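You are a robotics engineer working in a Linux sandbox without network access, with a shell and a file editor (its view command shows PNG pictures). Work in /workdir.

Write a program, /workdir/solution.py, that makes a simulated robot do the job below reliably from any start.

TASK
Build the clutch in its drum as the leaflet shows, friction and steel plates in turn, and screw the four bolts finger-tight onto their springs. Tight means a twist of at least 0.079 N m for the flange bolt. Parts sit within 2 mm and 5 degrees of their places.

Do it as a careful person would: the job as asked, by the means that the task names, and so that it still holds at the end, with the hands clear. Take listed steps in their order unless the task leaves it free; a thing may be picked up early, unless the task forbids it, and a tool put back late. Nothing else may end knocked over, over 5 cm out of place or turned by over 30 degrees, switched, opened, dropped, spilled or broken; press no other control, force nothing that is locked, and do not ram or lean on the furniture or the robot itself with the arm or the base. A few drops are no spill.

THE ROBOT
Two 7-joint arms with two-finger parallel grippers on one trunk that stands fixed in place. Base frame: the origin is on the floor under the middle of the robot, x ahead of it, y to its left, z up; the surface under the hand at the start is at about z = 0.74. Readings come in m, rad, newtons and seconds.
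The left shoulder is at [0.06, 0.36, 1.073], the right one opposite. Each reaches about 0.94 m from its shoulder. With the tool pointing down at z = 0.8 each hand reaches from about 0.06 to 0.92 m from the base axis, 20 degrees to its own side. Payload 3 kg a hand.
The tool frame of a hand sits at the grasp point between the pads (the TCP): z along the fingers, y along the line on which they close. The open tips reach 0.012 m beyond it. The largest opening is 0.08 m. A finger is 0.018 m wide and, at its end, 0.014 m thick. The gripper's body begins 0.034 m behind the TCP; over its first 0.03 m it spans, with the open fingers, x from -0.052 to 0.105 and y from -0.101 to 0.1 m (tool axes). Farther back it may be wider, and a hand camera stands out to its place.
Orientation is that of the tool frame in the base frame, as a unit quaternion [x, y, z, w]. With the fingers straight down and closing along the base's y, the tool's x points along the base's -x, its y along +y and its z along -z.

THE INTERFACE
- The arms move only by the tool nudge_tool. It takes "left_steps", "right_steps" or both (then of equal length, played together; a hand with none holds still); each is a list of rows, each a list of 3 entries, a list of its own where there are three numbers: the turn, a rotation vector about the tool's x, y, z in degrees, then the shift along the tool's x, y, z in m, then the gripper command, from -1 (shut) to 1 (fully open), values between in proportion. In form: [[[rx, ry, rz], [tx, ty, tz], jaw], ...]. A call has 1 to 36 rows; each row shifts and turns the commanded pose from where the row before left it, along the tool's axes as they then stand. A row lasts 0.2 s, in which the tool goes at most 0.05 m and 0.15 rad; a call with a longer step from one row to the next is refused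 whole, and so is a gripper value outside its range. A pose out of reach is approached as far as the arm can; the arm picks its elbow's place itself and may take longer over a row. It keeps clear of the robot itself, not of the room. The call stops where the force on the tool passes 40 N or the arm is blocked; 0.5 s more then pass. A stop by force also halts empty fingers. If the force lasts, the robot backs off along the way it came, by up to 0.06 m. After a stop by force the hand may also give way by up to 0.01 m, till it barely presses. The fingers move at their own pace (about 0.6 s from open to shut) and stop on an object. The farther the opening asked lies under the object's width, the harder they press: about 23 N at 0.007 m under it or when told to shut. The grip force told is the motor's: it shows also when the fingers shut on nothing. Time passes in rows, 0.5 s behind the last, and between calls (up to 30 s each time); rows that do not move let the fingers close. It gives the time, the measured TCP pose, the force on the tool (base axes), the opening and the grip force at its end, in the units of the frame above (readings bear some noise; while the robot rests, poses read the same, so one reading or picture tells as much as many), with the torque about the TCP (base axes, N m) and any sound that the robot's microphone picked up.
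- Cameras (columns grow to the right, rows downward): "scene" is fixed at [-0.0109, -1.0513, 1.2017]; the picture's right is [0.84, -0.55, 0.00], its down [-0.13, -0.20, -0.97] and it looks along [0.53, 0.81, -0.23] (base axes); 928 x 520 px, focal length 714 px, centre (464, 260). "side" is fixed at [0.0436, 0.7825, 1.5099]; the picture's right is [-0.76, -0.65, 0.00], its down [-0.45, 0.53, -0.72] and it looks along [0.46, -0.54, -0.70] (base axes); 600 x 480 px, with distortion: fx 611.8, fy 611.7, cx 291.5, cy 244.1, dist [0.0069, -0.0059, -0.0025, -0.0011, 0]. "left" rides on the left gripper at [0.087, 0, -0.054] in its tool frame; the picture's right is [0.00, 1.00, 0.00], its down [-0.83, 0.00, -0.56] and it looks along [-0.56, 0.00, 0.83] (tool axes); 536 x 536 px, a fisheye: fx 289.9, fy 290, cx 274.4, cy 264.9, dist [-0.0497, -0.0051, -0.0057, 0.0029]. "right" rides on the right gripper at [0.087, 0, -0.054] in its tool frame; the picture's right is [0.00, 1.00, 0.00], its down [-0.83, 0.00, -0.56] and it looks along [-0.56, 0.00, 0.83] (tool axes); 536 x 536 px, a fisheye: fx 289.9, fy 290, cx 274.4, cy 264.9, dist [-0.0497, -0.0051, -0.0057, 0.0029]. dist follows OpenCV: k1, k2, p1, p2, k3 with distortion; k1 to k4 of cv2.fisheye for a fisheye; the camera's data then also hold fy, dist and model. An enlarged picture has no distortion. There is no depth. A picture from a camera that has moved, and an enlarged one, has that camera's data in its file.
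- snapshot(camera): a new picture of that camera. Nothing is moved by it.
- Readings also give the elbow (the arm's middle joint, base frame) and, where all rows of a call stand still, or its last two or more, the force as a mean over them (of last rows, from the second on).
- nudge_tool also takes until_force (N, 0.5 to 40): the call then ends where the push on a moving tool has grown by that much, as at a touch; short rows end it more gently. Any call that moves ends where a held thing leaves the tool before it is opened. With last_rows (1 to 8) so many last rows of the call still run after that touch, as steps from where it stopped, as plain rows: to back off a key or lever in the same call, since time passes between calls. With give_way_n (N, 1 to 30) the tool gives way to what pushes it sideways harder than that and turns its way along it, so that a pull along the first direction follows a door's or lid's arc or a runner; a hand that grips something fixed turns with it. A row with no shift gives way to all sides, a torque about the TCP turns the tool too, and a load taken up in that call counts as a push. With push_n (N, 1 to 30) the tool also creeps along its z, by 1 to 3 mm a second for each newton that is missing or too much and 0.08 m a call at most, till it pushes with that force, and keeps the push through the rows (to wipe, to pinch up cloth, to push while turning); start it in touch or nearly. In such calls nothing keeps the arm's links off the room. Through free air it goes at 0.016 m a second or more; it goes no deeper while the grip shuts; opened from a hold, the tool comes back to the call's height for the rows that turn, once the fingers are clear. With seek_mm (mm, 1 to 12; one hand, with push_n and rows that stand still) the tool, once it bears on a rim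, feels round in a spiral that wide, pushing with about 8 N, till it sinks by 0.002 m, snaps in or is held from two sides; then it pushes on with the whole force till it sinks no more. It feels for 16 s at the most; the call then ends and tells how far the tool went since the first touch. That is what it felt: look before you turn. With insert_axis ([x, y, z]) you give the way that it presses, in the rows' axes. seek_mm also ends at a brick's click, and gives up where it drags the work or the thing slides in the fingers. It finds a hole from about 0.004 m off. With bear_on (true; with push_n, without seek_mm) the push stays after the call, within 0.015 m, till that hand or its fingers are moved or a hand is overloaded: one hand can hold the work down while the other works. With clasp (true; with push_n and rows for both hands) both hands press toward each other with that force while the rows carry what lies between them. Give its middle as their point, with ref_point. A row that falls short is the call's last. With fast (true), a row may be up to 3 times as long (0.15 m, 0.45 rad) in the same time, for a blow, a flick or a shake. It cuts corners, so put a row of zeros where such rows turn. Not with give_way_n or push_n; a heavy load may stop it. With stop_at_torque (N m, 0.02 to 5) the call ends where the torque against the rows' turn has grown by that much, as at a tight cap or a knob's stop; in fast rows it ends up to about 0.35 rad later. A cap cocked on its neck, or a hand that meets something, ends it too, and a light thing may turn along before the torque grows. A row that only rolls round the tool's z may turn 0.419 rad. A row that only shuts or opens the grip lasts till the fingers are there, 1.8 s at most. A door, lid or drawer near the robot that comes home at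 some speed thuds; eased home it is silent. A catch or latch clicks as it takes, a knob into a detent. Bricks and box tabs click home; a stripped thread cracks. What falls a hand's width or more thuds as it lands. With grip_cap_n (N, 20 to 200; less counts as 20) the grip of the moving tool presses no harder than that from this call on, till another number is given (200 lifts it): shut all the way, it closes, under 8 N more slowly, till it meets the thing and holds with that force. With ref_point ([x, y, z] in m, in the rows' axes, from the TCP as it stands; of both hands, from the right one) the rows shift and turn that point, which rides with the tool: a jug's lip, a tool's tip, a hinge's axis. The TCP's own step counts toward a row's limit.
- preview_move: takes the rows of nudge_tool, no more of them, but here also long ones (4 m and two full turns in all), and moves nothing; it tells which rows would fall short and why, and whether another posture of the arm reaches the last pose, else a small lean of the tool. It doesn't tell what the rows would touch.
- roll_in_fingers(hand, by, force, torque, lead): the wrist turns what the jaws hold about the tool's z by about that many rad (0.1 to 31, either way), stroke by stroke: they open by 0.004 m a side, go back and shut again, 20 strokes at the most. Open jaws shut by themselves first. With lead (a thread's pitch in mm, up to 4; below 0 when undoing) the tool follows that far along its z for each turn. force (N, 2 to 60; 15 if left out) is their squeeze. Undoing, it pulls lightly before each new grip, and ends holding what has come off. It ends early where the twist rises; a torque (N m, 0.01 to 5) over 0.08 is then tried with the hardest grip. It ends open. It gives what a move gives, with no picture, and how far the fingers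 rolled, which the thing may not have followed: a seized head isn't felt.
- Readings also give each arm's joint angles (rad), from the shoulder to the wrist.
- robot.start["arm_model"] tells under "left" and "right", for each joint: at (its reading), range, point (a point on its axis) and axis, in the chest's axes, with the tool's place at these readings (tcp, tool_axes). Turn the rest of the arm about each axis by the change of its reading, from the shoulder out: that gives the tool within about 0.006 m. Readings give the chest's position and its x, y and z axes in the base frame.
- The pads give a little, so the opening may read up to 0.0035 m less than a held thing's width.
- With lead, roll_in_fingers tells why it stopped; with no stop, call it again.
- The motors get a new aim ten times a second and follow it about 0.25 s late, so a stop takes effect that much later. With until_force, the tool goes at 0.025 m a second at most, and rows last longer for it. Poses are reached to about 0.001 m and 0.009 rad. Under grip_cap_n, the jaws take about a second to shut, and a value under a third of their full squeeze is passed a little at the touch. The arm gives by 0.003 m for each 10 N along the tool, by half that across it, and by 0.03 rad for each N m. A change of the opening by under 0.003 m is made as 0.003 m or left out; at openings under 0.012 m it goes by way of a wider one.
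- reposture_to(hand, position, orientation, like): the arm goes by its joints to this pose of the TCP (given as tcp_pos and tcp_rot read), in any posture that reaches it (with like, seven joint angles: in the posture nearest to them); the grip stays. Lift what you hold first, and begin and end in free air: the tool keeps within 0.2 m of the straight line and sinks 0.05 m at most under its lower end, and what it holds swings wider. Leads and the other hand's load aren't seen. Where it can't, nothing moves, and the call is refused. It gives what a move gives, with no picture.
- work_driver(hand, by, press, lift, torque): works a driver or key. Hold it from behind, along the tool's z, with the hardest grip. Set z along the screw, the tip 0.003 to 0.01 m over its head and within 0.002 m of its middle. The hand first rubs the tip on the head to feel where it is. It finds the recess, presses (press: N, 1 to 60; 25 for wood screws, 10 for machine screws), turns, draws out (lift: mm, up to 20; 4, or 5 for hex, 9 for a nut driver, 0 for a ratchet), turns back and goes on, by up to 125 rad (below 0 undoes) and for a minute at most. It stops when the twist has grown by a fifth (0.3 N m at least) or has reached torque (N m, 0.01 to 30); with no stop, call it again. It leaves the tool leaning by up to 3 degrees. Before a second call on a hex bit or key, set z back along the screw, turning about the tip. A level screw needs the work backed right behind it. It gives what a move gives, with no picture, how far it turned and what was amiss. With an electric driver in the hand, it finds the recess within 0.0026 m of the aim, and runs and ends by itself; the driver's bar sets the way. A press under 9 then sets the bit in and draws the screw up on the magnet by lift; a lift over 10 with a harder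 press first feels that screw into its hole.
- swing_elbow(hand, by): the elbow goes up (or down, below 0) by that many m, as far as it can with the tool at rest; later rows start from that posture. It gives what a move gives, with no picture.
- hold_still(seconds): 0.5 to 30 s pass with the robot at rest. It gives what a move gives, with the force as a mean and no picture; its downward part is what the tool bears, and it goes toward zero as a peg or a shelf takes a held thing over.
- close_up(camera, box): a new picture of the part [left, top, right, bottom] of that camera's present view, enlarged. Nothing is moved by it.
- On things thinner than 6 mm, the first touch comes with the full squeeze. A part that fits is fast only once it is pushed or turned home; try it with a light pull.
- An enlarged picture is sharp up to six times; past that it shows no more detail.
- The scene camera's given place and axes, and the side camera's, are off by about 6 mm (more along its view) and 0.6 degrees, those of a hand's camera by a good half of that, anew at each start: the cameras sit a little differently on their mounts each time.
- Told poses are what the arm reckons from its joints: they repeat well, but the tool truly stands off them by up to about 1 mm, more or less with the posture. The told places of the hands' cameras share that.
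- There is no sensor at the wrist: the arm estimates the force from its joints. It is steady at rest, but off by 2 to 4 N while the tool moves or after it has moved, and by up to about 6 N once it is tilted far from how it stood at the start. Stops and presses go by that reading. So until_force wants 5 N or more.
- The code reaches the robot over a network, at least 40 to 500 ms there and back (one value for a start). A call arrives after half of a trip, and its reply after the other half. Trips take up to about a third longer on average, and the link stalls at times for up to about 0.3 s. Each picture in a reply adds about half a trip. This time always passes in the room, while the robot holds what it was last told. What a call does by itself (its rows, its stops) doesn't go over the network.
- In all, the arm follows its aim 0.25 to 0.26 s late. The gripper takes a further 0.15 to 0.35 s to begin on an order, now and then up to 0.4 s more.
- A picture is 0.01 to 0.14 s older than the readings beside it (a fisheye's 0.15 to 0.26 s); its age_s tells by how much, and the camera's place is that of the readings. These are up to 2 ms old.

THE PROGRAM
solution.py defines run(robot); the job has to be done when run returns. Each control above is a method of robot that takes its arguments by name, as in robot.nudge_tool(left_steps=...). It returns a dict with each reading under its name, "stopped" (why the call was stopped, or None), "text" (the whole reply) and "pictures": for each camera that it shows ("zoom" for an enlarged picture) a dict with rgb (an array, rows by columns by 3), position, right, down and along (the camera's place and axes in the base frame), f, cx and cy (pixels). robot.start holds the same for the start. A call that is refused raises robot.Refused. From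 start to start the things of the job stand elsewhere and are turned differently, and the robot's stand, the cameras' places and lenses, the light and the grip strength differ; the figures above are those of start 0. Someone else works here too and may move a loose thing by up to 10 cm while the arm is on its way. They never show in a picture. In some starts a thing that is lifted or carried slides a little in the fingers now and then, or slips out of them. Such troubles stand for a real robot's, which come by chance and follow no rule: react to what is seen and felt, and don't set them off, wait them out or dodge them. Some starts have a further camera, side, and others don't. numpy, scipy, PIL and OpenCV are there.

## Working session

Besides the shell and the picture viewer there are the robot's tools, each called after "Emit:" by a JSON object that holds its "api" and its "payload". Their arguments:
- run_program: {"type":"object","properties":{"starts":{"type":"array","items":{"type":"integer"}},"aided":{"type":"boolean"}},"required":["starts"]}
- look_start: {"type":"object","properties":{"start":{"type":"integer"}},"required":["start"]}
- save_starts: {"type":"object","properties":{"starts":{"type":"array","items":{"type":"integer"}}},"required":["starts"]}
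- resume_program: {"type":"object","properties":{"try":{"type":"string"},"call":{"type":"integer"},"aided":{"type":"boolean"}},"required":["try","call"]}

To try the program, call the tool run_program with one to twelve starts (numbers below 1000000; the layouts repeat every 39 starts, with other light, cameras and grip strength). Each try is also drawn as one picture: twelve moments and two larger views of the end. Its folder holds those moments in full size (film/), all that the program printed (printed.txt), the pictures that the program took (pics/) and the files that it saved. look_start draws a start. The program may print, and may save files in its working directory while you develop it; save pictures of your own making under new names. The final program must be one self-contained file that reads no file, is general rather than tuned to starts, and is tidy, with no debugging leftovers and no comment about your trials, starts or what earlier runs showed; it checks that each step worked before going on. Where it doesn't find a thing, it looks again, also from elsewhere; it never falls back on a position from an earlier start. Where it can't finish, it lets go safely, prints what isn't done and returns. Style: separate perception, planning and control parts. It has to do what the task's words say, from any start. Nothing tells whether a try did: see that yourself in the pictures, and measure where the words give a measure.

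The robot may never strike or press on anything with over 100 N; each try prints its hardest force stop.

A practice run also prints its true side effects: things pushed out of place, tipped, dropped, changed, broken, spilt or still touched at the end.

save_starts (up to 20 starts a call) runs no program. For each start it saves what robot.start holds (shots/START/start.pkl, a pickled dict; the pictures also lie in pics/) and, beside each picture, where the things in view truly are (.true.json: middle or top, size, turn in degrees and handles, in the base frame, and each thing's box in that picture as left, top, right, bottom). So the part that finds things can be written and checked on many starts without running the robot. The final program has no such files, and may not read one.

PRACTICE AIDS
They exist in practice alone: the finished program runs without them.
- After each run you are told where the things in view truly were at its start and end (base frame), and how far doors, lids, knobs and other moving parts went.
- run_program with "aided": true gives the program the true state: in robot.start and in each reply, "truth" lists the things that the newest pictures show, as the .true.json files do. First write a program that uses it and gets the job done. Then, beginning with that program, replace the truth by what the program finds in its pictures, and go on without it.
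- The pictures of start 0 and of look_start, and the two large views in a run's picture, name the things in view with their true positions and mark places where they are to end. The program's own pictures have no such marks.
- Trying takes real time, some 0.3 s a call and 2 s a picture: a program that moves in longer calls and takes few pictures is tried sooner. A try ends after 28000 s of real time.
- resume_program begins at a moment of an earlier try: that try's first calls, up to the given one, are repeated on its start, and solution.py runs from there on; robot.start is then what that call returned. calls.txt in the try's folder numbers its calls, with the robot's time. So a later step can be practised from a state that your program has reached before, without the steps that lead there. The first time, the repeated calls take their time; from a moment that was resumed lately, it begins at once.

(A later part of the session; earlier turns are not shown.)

```bash
cd /workdir; cat dev/debug.py dev/noscrew.py dev/mkstate.py dev/tools.py dev/simplan.py dev/why.py dev/show.py dev/lg.sh dev/ed.py summ.py
```

```text
import pickle, time as _time, traceback
np.set_printoptions(precision=1, suppress=True, linewidth=200)
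_LOG = open('log.txt', 'w'); _N = [0, 0]; _TR = [None]
def _f(x): return f'{x:.2f}' if isinstance(x, (float, np.floating)) else '(' + ' '.join(f'{v:.1f}' for v in x.ravel()) + ')' if isinstance(x, np.ndarray) else x
def log(*a): print(f'c{_N[1]}', *map(_f, a), file=_LOG, flush=True)
def six(T): return np.r_[place(T), rotation_of(T)]
def pos(T): return np.r_[place(T), heading(T), lean(T)]
def _save(v, pic, mount, side):
    v.n = _N[0]; _N[0] += 1
    pickle.dump(dict(pic=pic, png=cv2.imencode('.png', np.uint8(np.clip(v.rgb, 0, 255))[..., ::-1])[1], tool=v.tool, mount=mount, gap=v.gap, side=side, tc=v.table_colour, truth=_TR[0]), open(f'v{v.n:03d}.pkl', 'wb'))
def _wrap(cls, name, after=None, before=None):
    old = getattr(cls, name) if cls else globals()[name]
    def new(*a, **k):
        if before: before(*a, **k)
        r = old(*a, **k)
        if after: after(r, *a, **k)
        return r
    setattr(cls, name, new) if cls else globals().__setitem__(name, new)
_pic = lambda v: dict(f=v.focal, cx=v.centre[0] + .5, cy=v.centre[1] + .5)
_wrap(Arm, 'look', lambda v, s, *a: _save(v, _pic(v), s.mount, s.side))
_wrap(Job, 'overhead_view', lambda v, s, arm, *a: _save(v, _pic(v), inverse(v.tool) @ v.camera, arm.side))
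_FITS = []; _Q = [0]
def _true(th):
    c = [t for t in (_TR[0] or []) if isinstance(t, dict) and th.shape.name in t.get('name', '') and 'centre' in t]
    if not c: return ''
    t = min(c, key=lambda t: length(np.array(t['centre']) * 1000 - th.middle)); d = th.middle - np.array(t['centre']) * 1000
    return f"err{_f(d)} T{t.get('tilt')}" if length(d) < 30 else ''
def _fit(r, shape, guesses, offsets, step, views, *a, **k):
    if not _Q[0]: log('    fit', len(_FITS), shape.name[:6], [v.n for v in views], pos(r.pose), 's', r.support, _true(r))
    _FITS.append((shape.name, r.pose, [v.n for v in views], r.support, guesses[len(guesses) // 2])); pickle.dump(_FITS, open('fits.pkl', 'wb'))
_wrap(None, 'locate', _fit)
for _n in ('find_small_parts', 'find_large_parts', 'find_rails', 'find_boards'): _wrap(None, _n, lambda *a, **k: _Q.__setitem__(0, 0), lambda *a, **k: _Q.__setitem__(0, 1))
_wrap(Arm, 'calibrate', lambda r, s: log('cal', s.side, r, six(s.mount @ inverse(CAMERA_MOUNT))))
_wrap(Arm, 'feel_to', lambda r, s, g, *a: log('    feel', s.side[0], 'miss', place(s.pose) - place(g), 'F', s.read('wrist_force'), 'j', s.read('joint angles')))
_wrap(Arm, 'seek', lambda r, s, *a: log('    seek', place(s.pose), s.read('wrist_force')), lambda s, *a: log('    seek from', place(s.pose)))
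_wrap(Job, 'survey', lambda r, s, *a: log('SURVEY level', s.scene.level, 'rails', len(s.scene.rails), *[f'{t.shape.name[:3]}({t.middle[0]:.0f},{t.middle[1]:.0f},L{lean(t.pose):.0f},{t.support:.2f})' for t in s.scene.loose]))
_wrap(Job, 'pick', lambda r, s, arm, th, t: log('    held gap', arm.gap), lambda s, arm, th, t: log('  pick', arm.side, 'cost', t.cost, 'grasp', t.grasp.cost, pos(t.start @ t.grasp.tool @ DOWN), '->', pos(t.goal @ t.grasp.tool @ DOWN)))
_wrap(Job, 'check_hold', lambda r, s, arm, shape, hold: log('    slid', np.r_[place(r) - place(hold), rotation_of(r @ inverse(hold))]))
def _state(s):
    sc = s.scene; T = lambda t: t and (t.shape.name, t.pose, t.support, t.seat)
    d = {k: [T(t) for t in v] if k != 'boards' and isinstance(v, list) else T(v) if isinstance(v, Thing) else v for k, v in vars(sc).items()}
    pickle.dump((d, [(a.mount, a.table_colour, a.opening, a.untwisted) for a in s.arms]), open(f'state{_N[1]}.pkl', 'wb'))
def _restore(s, blob):
    d, arms = pickle.loads(blob); S = {x.name: x for x in globals().values() if isinstance(x, Shape)}; T = lambda t: Thing(S[t[0]], *t[1:])
    for k, v in d.items(): setattr(s.scene, k, [T(t) for t in v] if k != 'boards' and isinstance(v, list) else T(v) if isinstance(v, tuple) else v)
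    for a, x in zip(s.arms, arms): a.mount, a.table_colour, a.opening, a.untwisted = (x + (False,))[:4]
_wrap(Job, 'fit_part', None, lambda s, shape: (_state(s), log('PART', len(s.scene.built), shape.name, 't', s.left.robot.last['time'], 'cpu', _time.process_time())))
_wrap(None, 'find_twist', lambda r, *a: log('twist', r))
_wrap(Job, 'confirm', lambda r, *a: log('  seated', r))
_wrap(Job, 'work', lambda r, s: log('DONE left', len(r), 't', s.left.robot.last['time']))
_STATE = None
_init = Job.__init__
def _init2(s, robot):
    if _STATE: _N[1] = _STATE[0]
    _init(s, Spy(robot))
    if _STATE: _restore(s, _STATE[1])
Job.__init__ = _init2
_wrap(Setback, '__init__', lambda r, s, *a: log('SETBACK', *a))
class Spy:
    def __init__(s, robot):
        s.robot = robot; s.start = s.last = dict(robot.start); s.Refused = robot.Refused
        if 'left' not in s.start['pictures'] or 'left_tcp_pos' not in s.start:
            r = {h: s.snapshot(camera=h) for h in ('left', 'right')}
            s.start = {**s.start, **s.hold_still(seconds=0.5), 'pictures': {h: r[h]['pictures'][h] for h in r}}
    def __getattr__(s, name):
        def call(**k):
            _N[1] += 1
            try: r = getattr(s.robot, name)(**k)
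            except s.Refused as e: log('REFUSED', name, e); raise
            if 'time' in r: s.last = r
            if r.get('truth'): _TR[0] = r['truth']
            extra = {a: b for a, b in r.items() if b is not None and a not in ('pictures', 'text', 'truth', 'time') and not any(w in a for w in ('tcp_', 'joint', 'elbow', 'chest', '_torque', 'wrist', 'finger_gap', 'grasp_force'))}
            if r.get('stopped') or name == 'roll_in_fingers' or 'seek_mm' in k or any('sound' in x or 'heard' in x for x in r): log('    !', name, extra)
            return r
        return call
_run = run
def run(robot):
    try: _run(robot)
    except Exception: log('CRASH', traceback.format_exc()[-900:]); print('CRASH')
BOLT_HOME = 77.2
Arm.screw = lambda s, *a: 'torque asked'
Job.PATIENCE = 3
# usage: mkstate.py run call [extra code] -> dev/st.py
import sys,glob
d=sorted(glob.glob(f'/workdir/runs/{sys.argv[1]}'))[0]; n=int(sys.argv[2])
open('/workdir/dev/st.py','w').write(f"_STATE=({n},{open(f'{d}/state{n}.pkl','rb').read()!r})\n"+'\n'.join(sys.argv[3:])+'\n')
import sys,os,glob,pickle,json,time
ROOT='/workdir/'
for f in sorted(glob.glob(ROOT+'src/[a-y]_*.py')): exec(compile(open(f).read(),f,'exec'))
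np.set_printoptions(precision=2,suppress=True,linewidth=200)
def oldview(f,mount=CAMERA_MOUNT):
    d=pickle.load(open(ROOT+f,'rb'))
    cam=shift(d['position']*1000); cam[:3,:3]=Rotation.from_matrix(np.array([d['right'],d['down'],d['along']]).T).as_matrix()
    return View(d,cam@inverse(CAMERA_MOUNT),mount,d['gap']*1000,np.array([82,100,117.]))
def loadview(run,n):
    d=sorted(glob.glob(ROOT+f'runs/{run}'))[0]; f=glob.glob(f'{d}/v{n:03d}*.pkl')[0]
    m=pickle.load(open(f,'rb')); m['pic']['rgb']=cv2.imdecode(m['png'],1)[...,::-1]
    v=View(m['pic'],m['tool'],m['mount'],m['gap'],m.get('tc',np.array([82,100,117.]))); v.meta=m; return v
def six(T): return np.r_[place(T),rotation_of(T)]
def draw(v,things=(),k=1.5,gain=1.3,others=(),pts=None,rot=True):
    im=cv2.resize(cv2.convertScaleAbs(v.image[...,::-1],alpha=gain),None,fx=k,fy=k,interpolation=cv2.INTER_CUBIC)
    sets=[v.edges_of(t.shape,t.pose,[o for o in others if o is not t])[0] for t in things]+([] if pts is None else [pts])
    for P,c in zip(sets,itertools.cycle([(0,255,0),(0,0,255),(255,255,0),(255,0,255),(0,255,255)])):
        for u in v.project(P): cv2.circle(im,tuple(int(x) for x in np.clip((u+.5)*k*16-8,-1e6,1e6)),13,c,-1,cv2.LINE_AA,4)
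    return im[::-1,::-1].copy() if rot else im
def sheet(ims,cols,out='/tmp/a.png'):
    ims=list(ims); ims+=[ims[0]*0]*(-len(ims)%cols)
    cv2.imwrite(out,np.vstack([np.hstack(ims[i:i+cols]) for i in range(0,len(ims),cols)]))
def pos(T): return np.r_[place(T), heading(T), lean(T)]
SH={s.name:s for s in list(globals().values()) if isinstance(s,Shape)}
def fits(run): return pickle.load(open(sorted(glob.glob(ROOT+f'runs/{run}'))[0]+'/fits.pkl','rb'))
def loadscene(run,call):
    d,arms=pickle.load(open(ROOT+f'runs/{run}/state{call}.pkl','rb')); sc=Scene(); T=lambda t:Thing(SH[t[0]],*t[1:])
    for k,v in d.items(): setattr(sc,k,[T(t) for t in v] if k!='boards' and isinstance(v,list) else T(v) if isinstance(v,tuple) else v)
    return sc
def states(run): return sorted(int(f.split('state')[-1][:-4]) for f in glob.glob(ROOT+f'runs/{run}/state*.pkl'))
def reaches(): 
    st=pickle.load(open(ROOT+'shots/0/start.pkl','rb')); return [Reach(st,s) for s in('left','right')]
def tell(t):
    if not t: return 'NONE'
    a,b=t.start@t.grasp.tool@DOWN,t.goal@t.grasp.tool@DOWN
    return f"{t.thing.shape.name[:3]}({t.thing.middle[0]:.0f},{t.thing.middle[1]:.0f},L{lean(t.thing.pose):.0f}) {t.side[0]} c{t.cost:.1f} g{t.grasp.cost:.1f} w{t.grasp.width:.0f} {heading(a):.0f}/{lean(a):.0f}->{heading(b):.0f}/{lean(b):.0f} "+('seat' if t.to_seat else f'rest{lean(t.goal):.0f}')
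exec(open('/workdir/dev/tools.py').read())
R=reaches()
def simulate(sc,name):
    out=[]; t00=time.process_time()
    for shape in ORDER[len(sc.built):]:
        things=[t for t in sc.loose if t.shape is shape]
        for k in range(6):
            t0=time.process_time(); t=things and plan_next(things,sc,R,[]); dt=time.process_time()-t0
            if not t or t.cost>5 and shape is not COVER or dt>3: out.append(tell(t)+f' {dt:.0f}s')
            if not t: print(name,*out,shape.name,sep=' | '); return
            if t.to_seat:
                seat=inverse(sc.drum.pose)@t.goal; seat=raised(seat,home_height(shape,sc.built)-seat[2,3]); sc.loose.remove(t.thing); sc.built.append(Thing(shape,sc.drum.pose@seat,seat=seat)); break
            t.thing.pose=t.goal
    print(name,*out,f'{time.process_time()-t00:.0f}s',sep=' | ')
if __name__=='__main__':
  for a in sys.argv[1:]:
    run,_,c=a.partition(':'); simulate(loadscene(run,c or states(run)[0]),a)
exec(open('/workdir/dev/tools.py').read())
R=reaches()
def advance(sc,n,keep):
    for shape in ORDER[len(sc.built):n]:
        t=[t for t in sc.loose if t.shape is shape and t is not keep][0]; seat=seats(shape,sc.built)[0]; seat=raised(seat,home_height(shape,sc.built)-seat[2,3]); sc.loose.remove(t); sc.built.append(Thing(shape,sc.drum.pose@seat,seat=seat))
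def why(run,c,xy,n,drop=()):
    sc=loadscene(run,c or states(run)[0]); near=lambda xy:min(sc.loose,key=lambda t:length(t.middle[:2]-xy)); th=near(xy)
    for d in drop: sc.loose.remove(near(d))
    advance(sc,n,th); rel=sc.relief(th); print(run,th.shape.name,pos(th.pose),'axis',axis(th.pose),'drum',place(sc.drum.pose)[:2],'leaf',pos(sc.leaflet.pose)[[0,1,3]])
    for r in R:
        P=Planner(r,rel); C=collections.Counter(); ok=[]
        for g in grasps(th.shape):
            for s in alike_poses(th.shape,th.pose,10):
                tool=s@g.tool; o=g.width+6
                if abs(tool[2,1])>.36 or lean(tool@DOWN)>64: continue
                if rel.depth(carry(tool,finger_skin(round(o))),0)>0: C['finger']+=1
                elif rel.depth(carry(tool,HAND_SKIN),0)>0: C['hand']+=1
                elif rel.depth(r.skin(tool,o),0)>0: C['wrist']+=1
                elif np.isinf(r.strain(tool)): C['strain']+=1
                elif np.isinf(c:=P.pick_cost(th,s,g)): C['wayin']+=1
                else: ok.append((round(c+g.cost,1),g.width,round(lean(g.tool@DOWN)),round(heading(tool@DOWN)),round(lean(tool@DOWN))))
        print('  ',r.side,dict(C),len(ok),[tuple(map(float,o)) for o in sorted(ok)[:3]])
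    H=rel.layers[0].reshape(rel.CELLS); i,j=(th.middle[:2]-rel.CORNER).astype(int)
    im=cv2.applyColorMap(np.uint8(np.sqrt((H[i-130:i+130,j-130:j+130]-sc.level).clip(0)/265)*255),cv2.COLORMAP_TURBO)
    for p in carry(th.pose,th.shape.skin): im[int(p[0]-rel.CORNER[0])-i+130,int(p[1]-rel.CORNER[1])-j+130]=255
    return im[::-1,::-1]
if __name__=='__main__':
  sheet([why('018_start3',644,(778,57),0),why('018_start4',0,(813,-17),8,[(798,-27)]),why('018_start5',0,(864,192),10),why('018_start10',0,(808,147),14),why('018_start37',0,(789,45),10)],5)
# usage: show.py run cols k items...   (item: fN fit, vN view)
exec(open('/workdir/dev/tools.py').read())
run,cols,k=sys.argv[1],int(sys.argv[2]),float(sys.argv[3]); d=sorted(glob.glob(ROOT+f'runs/{run}'))[0]
F=pickle.load(open(d+'/fits.pkl','rb')) if os.path.exists(d+'/fits.pkl') else []
S={s.name:s for s in globals().values() if isinstance(s,Shape)}; ims=[]
for it in sys.argv[4:]:
    a,_,b=it[1:].partition('-')
    for n in range(int(a),int(b or a)+1):
        new=[draw(loadview(run,n),k=k)] if it[0]=='v' else [draw(loadview(run,i),[Thing(S[F[n][0]],F[n][1])],k=k) for i in F[n][2]]
        for im in new: cv2.putText(im,it[0]+str(n),(3,14),0,.5,(0,255,255))
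        ims+=new
sheet(ims,cols)
#!/bin/bash
# usage: lg.sh run from_regex [to_regex]
awk -v a="$2" -v b="${3:-ZZZZ}" '$0~a{p=1} p&&$0~b{exit} p' /workdir/runs/$1/log.txt | sed -E "s/ j \(.*//; s/ +/ /g; s/\{'stopped': .stopped in row//; s/; the commanded.*//" | cut -c1-${W:-150} | awk '{k=$1 $2 $4 $5; if($2=="fit" && k==pk){prev=$0} else {if(NR>1)print prev; prev=$0}; pk=k} END{print prev}'
import re
def sub(f,a,b,n=1):
    f='/workdir/'+f; s=open(f).read(); assert s.count(a)>=1,(f,a); assert n==0 or s.count(a)==n,(f,a,s.count(a)); open(f,'w').write(s.replace(a,b))
def between(f,a,b,new):
    f='/workdir/'+f; s=open(f).read(); i=s.index(a); j=s.index(b,i+1) if b else len(s); open(f,'w').write(s[:i]+new+s[j:])
import json,glob,pickle
import sys
for s in map(int,sys.argv[1:]):
    T={}
    for f in glob.glob(f'shots/{s}/pics/*.true.json'):
        for t in json.load(open(f))['things']:
            T[(t['name'],tuple(t.get('centre',t.get('top',[]))))]=t
    o=[]
    for k in sorted(T):
        t=T[k]
        n=t['name'].split()[-1] if 'plate' not in t['name'] else t['name'][:3]
        if n in('bro','ste') and t['tilt']==0 and abs(t['centre'][2]-.758)<.0015: continue
        c=t['centre']
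        o.append(f"{n[:3]}({c[0]*1000:.0f},{c[1]*1000:.0f},{c[2]*1000-740:.0f}{'|T%d'%t['tilt'] if t['tilt'] else ''})")
    print(s,' '.join(o))
```

View /workdir/start0/pics/000_side.png

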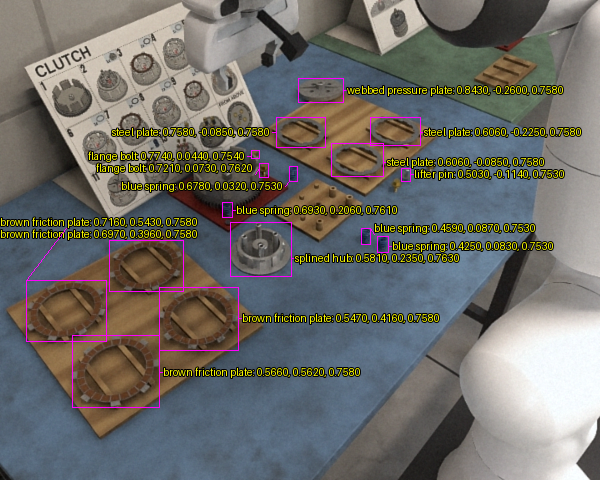

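```bash
cd /workdir; python summ.py $(seq 0 38) | sed -E 's/\(([0-9]+),(-?[0-9]+),(-?[0-9]+)\)//g' | cut -c1-200; ls runs
```

```text
0 spr spr spr spr bol bol pin hub web(843,-260,18|T7)
1 spr spr spr spr bol bol pin hub web
2 spr spr spr spr bol bol pin hub web(828,-309,19|T9)
3 spr spr spr(689,176,8|T90) spr bol bol pin hub web(832,-331,18|T7)
4 spr spr spr spr bol bol pin(812,-16,7|T108) hub web(780,-349,19|T8)
5 spr spr spr(751,260,8|T90) spr bol bol pin hub web(816,-275,18|T7)
6 spr spr spr spr bol bol pin hub web
7 spr spr spr spr bol bol pin hub web(828,-185,17|T6)
8 spr spr spr spr bol bol pin hub web(784,-320,20|T8)
9 spr spr spr spr(788,206,8|T90) bol bol pin hub web(820,-310,19|T8)
10 spr spr spr spr bol(619,46,12|T39) bol pin hub web
11 spr spr spr(804,306,8|T90) spr bol bol pin(697,118,10|T77) hub web(782,-272,18|T8)
12 spr spr spr spr bol bol pin hub web(766,-220,19|T9)
13 spr spr spr spr bol bol(623,55,12|T39) pin hub web
14 spr spr spr spr bol bol pin hub web
15 spr spr spr(558,-49,8|T90) spr bol bol pin hub web
16 spr spr spr spr bol bol pin hub web(798,-251,18|T7)
17 spr spr spr spr bol bol pin hub web
18 spr spr spr spr bol bol pin hub web
19 spr spr spr spr(750,43,8|T90) bol bol pin hub web
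20 spr spr spr spr bol bol pin hub web
21 spr spr spr spr bol bol pin hub web(826,-306,18|T7)
22 spr spr spr spr bol bol pin hub web(891,-248,19|T8)
23 spr spr spr spr bol bol pin hub web(752,-282,17|T6)
24 spr spr spr spr bol bol pin hub web
25 spr spr spr spr bol bol pin hub web(796,-338,18|T7)
26 spr spr spr spr bol(530,-5,7|T68) bol pin hub web(803,-307,18|T7)
27 spr spr spr spr bol bol pin hub web(736,-208,19|T8)
28 spr spr spr spr bol bol pin hub web(799,-187,19|T8)
29 spr spr spr spr bol bol pin hub web(879,-296,17|T6)
30 spr spr spr spr bol bol pin hub web
31 spr spr spr(693,263,8|T90) spr(775,307,8|T90) bol bol pin hub web
32 spr spr spr(692,306,8|T90) spr bol bol pin hub web(811,-232,18|T7)
33 spr spr spr spr(811,257,8|T90) bol bol pin hub web
34 spr spr spr spr bol bol pin hub web
35 spr spr spr spr bol bol pin hub web
36 spr spr spr spr bol bol pin hub web(814,-323,20|T9)
37 spr spr spr spr(790,45,8|T90) bol bol pin hub web
38 spr spr spr spr(804,98,8|T90) bol bol pin hub web
003_start0
004_start0
005_start0
005_start1
005_start2
005_start3
006_start0
008_start0
009_start0
010_start0
011_start0
012_start0
013_start10
013_start11
013_start13
013_start15
013_start20
013_start26
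013_start3
013_start31
013_start37
013_start4
013_start5
013_start9
014_start0
015_start3
016_start0
017_start0
018_start10
018_start11
018_start13
018_start15
018_start20
018_start26
018_start3
018_start31
018_start37
018_start4
018_start5
018_start9
```

```bash
cd /workdir; for r in 018_start31 018_start3 017_start0; do echo == $r; grep -E "PART|seek|SETBACK|seated|roll_in" runs/$r/log.txt | sed -E 's/ +/ /g' | cut -c1-110 | grep -v "nudge_tool" | tr '\n' ';' | sed -E 's/ cpu [0-9.]+//g; s/c[0-9]+ //g'; echo; done; W=130 dev/lg.sh 018_start9 "PART 2" "PART 3" | head -30
```

```text
== 018_start31
PART 0 hub t 93.30;seated True;PART 1 friction plate t 150.10;seated True;PART 2 steel plate t 223.80;seated True;PART 3 friction plate t 286.50;seated True;PART 4 steel plate t 393.10;seated True;PART 5 friction plate t 467.00;seated True;PART 6 steel plate t 533.10;seated True;PART 7 friction plate t 607.80;seated True;PART 8 lifter pin t 673.50;seek from (799.2 199.7 821.0);seek (797.7 198.6 816.0) (2.5 -0.9 2.1);seated True;PART 9 pressure plate t 820.50;seated True;PART 10 spring t 943.00;seated True;PART 11 spring t 1036.00;seated True;PART 12 spring t 1123.70;seated True;PART 13 spring t 1188.30;seated True;PART 14 bolt t 1253.90;seated True;PART 15 bolt t 1321.30;seated True;PART 16 bolt t 1391.50;seated True;PART 17 bolt t 1468.10;SETBACK the bolt is no longer where it was;PART 17 bolt t 1523.50;seated True;
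== 018_start3
PART 0 hub t 101.50;seated True;PART 1 friction plate t 161.90;seated True;PART 2 steel plate t 228.40;seated True;PART 3 friction plate t 287.20;seated True;PART 4 steel plate t 397.10;seated True;PART 5 friction plate t 514.60;seated True;PART 6 steel plate t 585.40;seated True;PART 7 friction plate t 669.20;seated True;PART 8 lifter pin t 739.60;seated True;PART 9 pressure plate t 807.00;SETBACK the left arm did not arrive: stopped in row 5 (left hand): the held thing left the tool; the comm;seated False;PART 9 pressure plate t 974.90;seated True;PART 10 spring t 1032.70;seated True;PART 11 spring t 1115.40;seated True;PART 12 spring t 1178.60;seated True;PART 13 spring t 1252.60;seated True;PART 14 bolt t 1314.40;seated True;PART 15 bolt t 1370.20;seated True;PART 16 bolt t 1455.20;seek from (779.9 130.7 851.8);seek (779.2 130.6 852.0) (0.9 -0.1 1.9);seated True;PART 17 bolt t 1563.60;SETBACK the fingers did not close on the bolt;PART 17 bolt t 1675.90;SETBACK the bolt cannot be gripped;PART 17 bolt t 1751.50;SETBACK the bolt cannot be gripped;
== 017_start0
PART 8 lifter pin t 548.30;seated True;PART 9 pressure plate t 605.10;SETBACK the pressure plate has moved;PART 9 pressure plate t 666.20;seated True;PART 10 spring t 745.30;seated True;PART 11 spring t 799.90;seated True;PART 12 spring t 863.40;seek from (726.2 134.1 848.5);seek (727.3 130.7 831.9) (0.0 -1.2 1.2);seated True;PART 13 spring t 932.40;seated True;PART 14 bolt t 998.30;! roll_in_fingers {'left_mean force': [-0.94, -0.68, -0.07], 'right_mean force': [1.07, -0.91, -0.73], 'f;! roll_in_fingers {'left_mean force': [0.82, -1.13, 0.02], 'right_mean force': [1.39, -0.89, -0.34], 'fin;! roll_in_fingers {'stopped': 'the twist at the wrist rose to the torque asked for', 'left_mean force': [;seated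 True;PART 15 bolt t 1236.80;! roll_in_fingers {'left_mean force': [0.51, -0.82, 0.87], 'right_mean force': [0.59, -0.33, 0.3], 'finge;! roll_in_fingers {'stopped': 'it turns too hard, or the strokes slip, at about 0.13 N m', 'left_mean for;seated True;PART 16 bolt t 1438.40;! roll_in_fingers {'left_mean force': [0.39, -1.23, 0.67], 'right_mean force': [-0.01, -0.79, -0.96], 'fi;! roll_in_fingers {'left_mean force': [0.17, -1.08, 0.27], 'right_mean force': [-0.24, -0.39, -0.6], 'fin;! roll_in_fingers {'stopped': 'the twist at the wrist rose to the torque asked for', 'left_mean force': [;seated True;PART 17 bolt t 1710.00;! roll_in_fingers {'left_mean force': [0.25, -1.68, 0.51], 'right_mean force': [0.73, 0.34, -0.09], 'fing;! roll_in_fingers {'stopped': 'the twist at the wrist rose to the torque asked for', 'left_mean force': [;seated True;
c108 PART 2 steel plate t 264.10 cpu 58.88
c110 fit 115 steel [50] (606.2 -134.7 756.3 5.0 0.1) s 0.85 err(0.2 -0.7 -0.7) T0
c110 pick left cost 1.34 grasp 0.00 (559.0 -138.9 765.9 -85.0 0.1) -> (747.1 52.6 818.8 -0.1 0.0)
c112 fit 116 steel [51] (606.1 -134.8 756.3 5.0 0.1) s 0.90 err(0.1 -0.8 -0.7) T0
c113 feel l miss (-0.0 -0.0 0.1) F (-1.9 -0.5 1.0)
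c115 held gap 12.60
c117 fit 117 steel [52] (747.0 101.7 832.0 179.8 0.4) s 0.71 err(0.0 -0.3 -1.0) T0
c117 slid (-0.2 0.4 0.0 0.3 0.0 0.1)
c118 fit 118 drum [53] (746.9 99.9 740.1 -0.1 0.0) s 0.65 
c122 feel l miss (-0.4 0.3 0.6) F (-1.6 0.2 -0.6)
c129 fit 119 steel [54, 55] (747.3 100.8 787.7 -179.9 1.6) s 0.49 err(0.3 -0.2 -5.3) T11
c129 seated False
c129 SETBACK the steel plate does not sit in its place
c135 fit 120 steel [56, 57] (747.1 100.2 789.4 -180.0 1.5) s 0.41 err(0.1 -0.7 -3.6) T11
c135 seated False
c167 fit 139 steel [81] (814.8 -308.5 757.8 24.4 4.5) s 0.31 
c169 fit 172 steel [82] (817.6 -309.3 757.8 33.4 7.9) s 0.35 
c172 fit 195 steel [83] (728.1 99.0 809.3 -91.1 17.3) s 0.39 err(-19.2 -2.1 16.2) T11
c176 fit 266 spring [84, 85] (788.2 218.3 747.9 -91.9 90.0) s 0.62 err(-0.3 -0.7 -0.1) T90
c208 fit 281 pressu [109] (818.7 -309.9 748.1 177.1 8.4) s 0.83 err(0.1 -0.6 0.1) T8
c211 fit 307 steel [110] (731.8 107.6 806.3 163.0 26.1) s 0.36 err(-15.4 7.0 13.1) T11
c213 fit 310 steel [111] (588.9 -260.6 801.9 -41.3 23.8) s 0.21 
c244 fit 342 steel [135] (592.3 513.1 792.1 -22.6 13.9) s 0.29 
c246 fit 345 steel [136] (732.5 -126.9 791.8 -5.1 11.5) s 0.27 
c246 SURVEY level 740.22 rails 7 fri(743,361,L2,0.83) ste(606,-275,L0,0.81) fri(745,509,L1,0.72) ste(759,-135,L0,0.69) fri(593,508
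c246 PART 2 steel plate t 743.90 cpu 219.61
c249 fit 346 steel [137] (758.3 -134.6 756.3 24.8 0.1) s 0.86 err(0.3 -0.6 -0.7) T0
c249 pick right cost 3.68 grasp 0.00 (711.1 -130.3 765.9 84.8 0.1) -> (699.8 100.1 818.8 89.9 0.0)
c251 fit 347 steel [138] (758.3 -134.7 756.4 24.8 0.2) s 0.90 err(0.3 -0.7 -0.6) T0
c255 feel r miss (-0.1 -0.5 -0.1) F (0.8 1.3 0.9)
```

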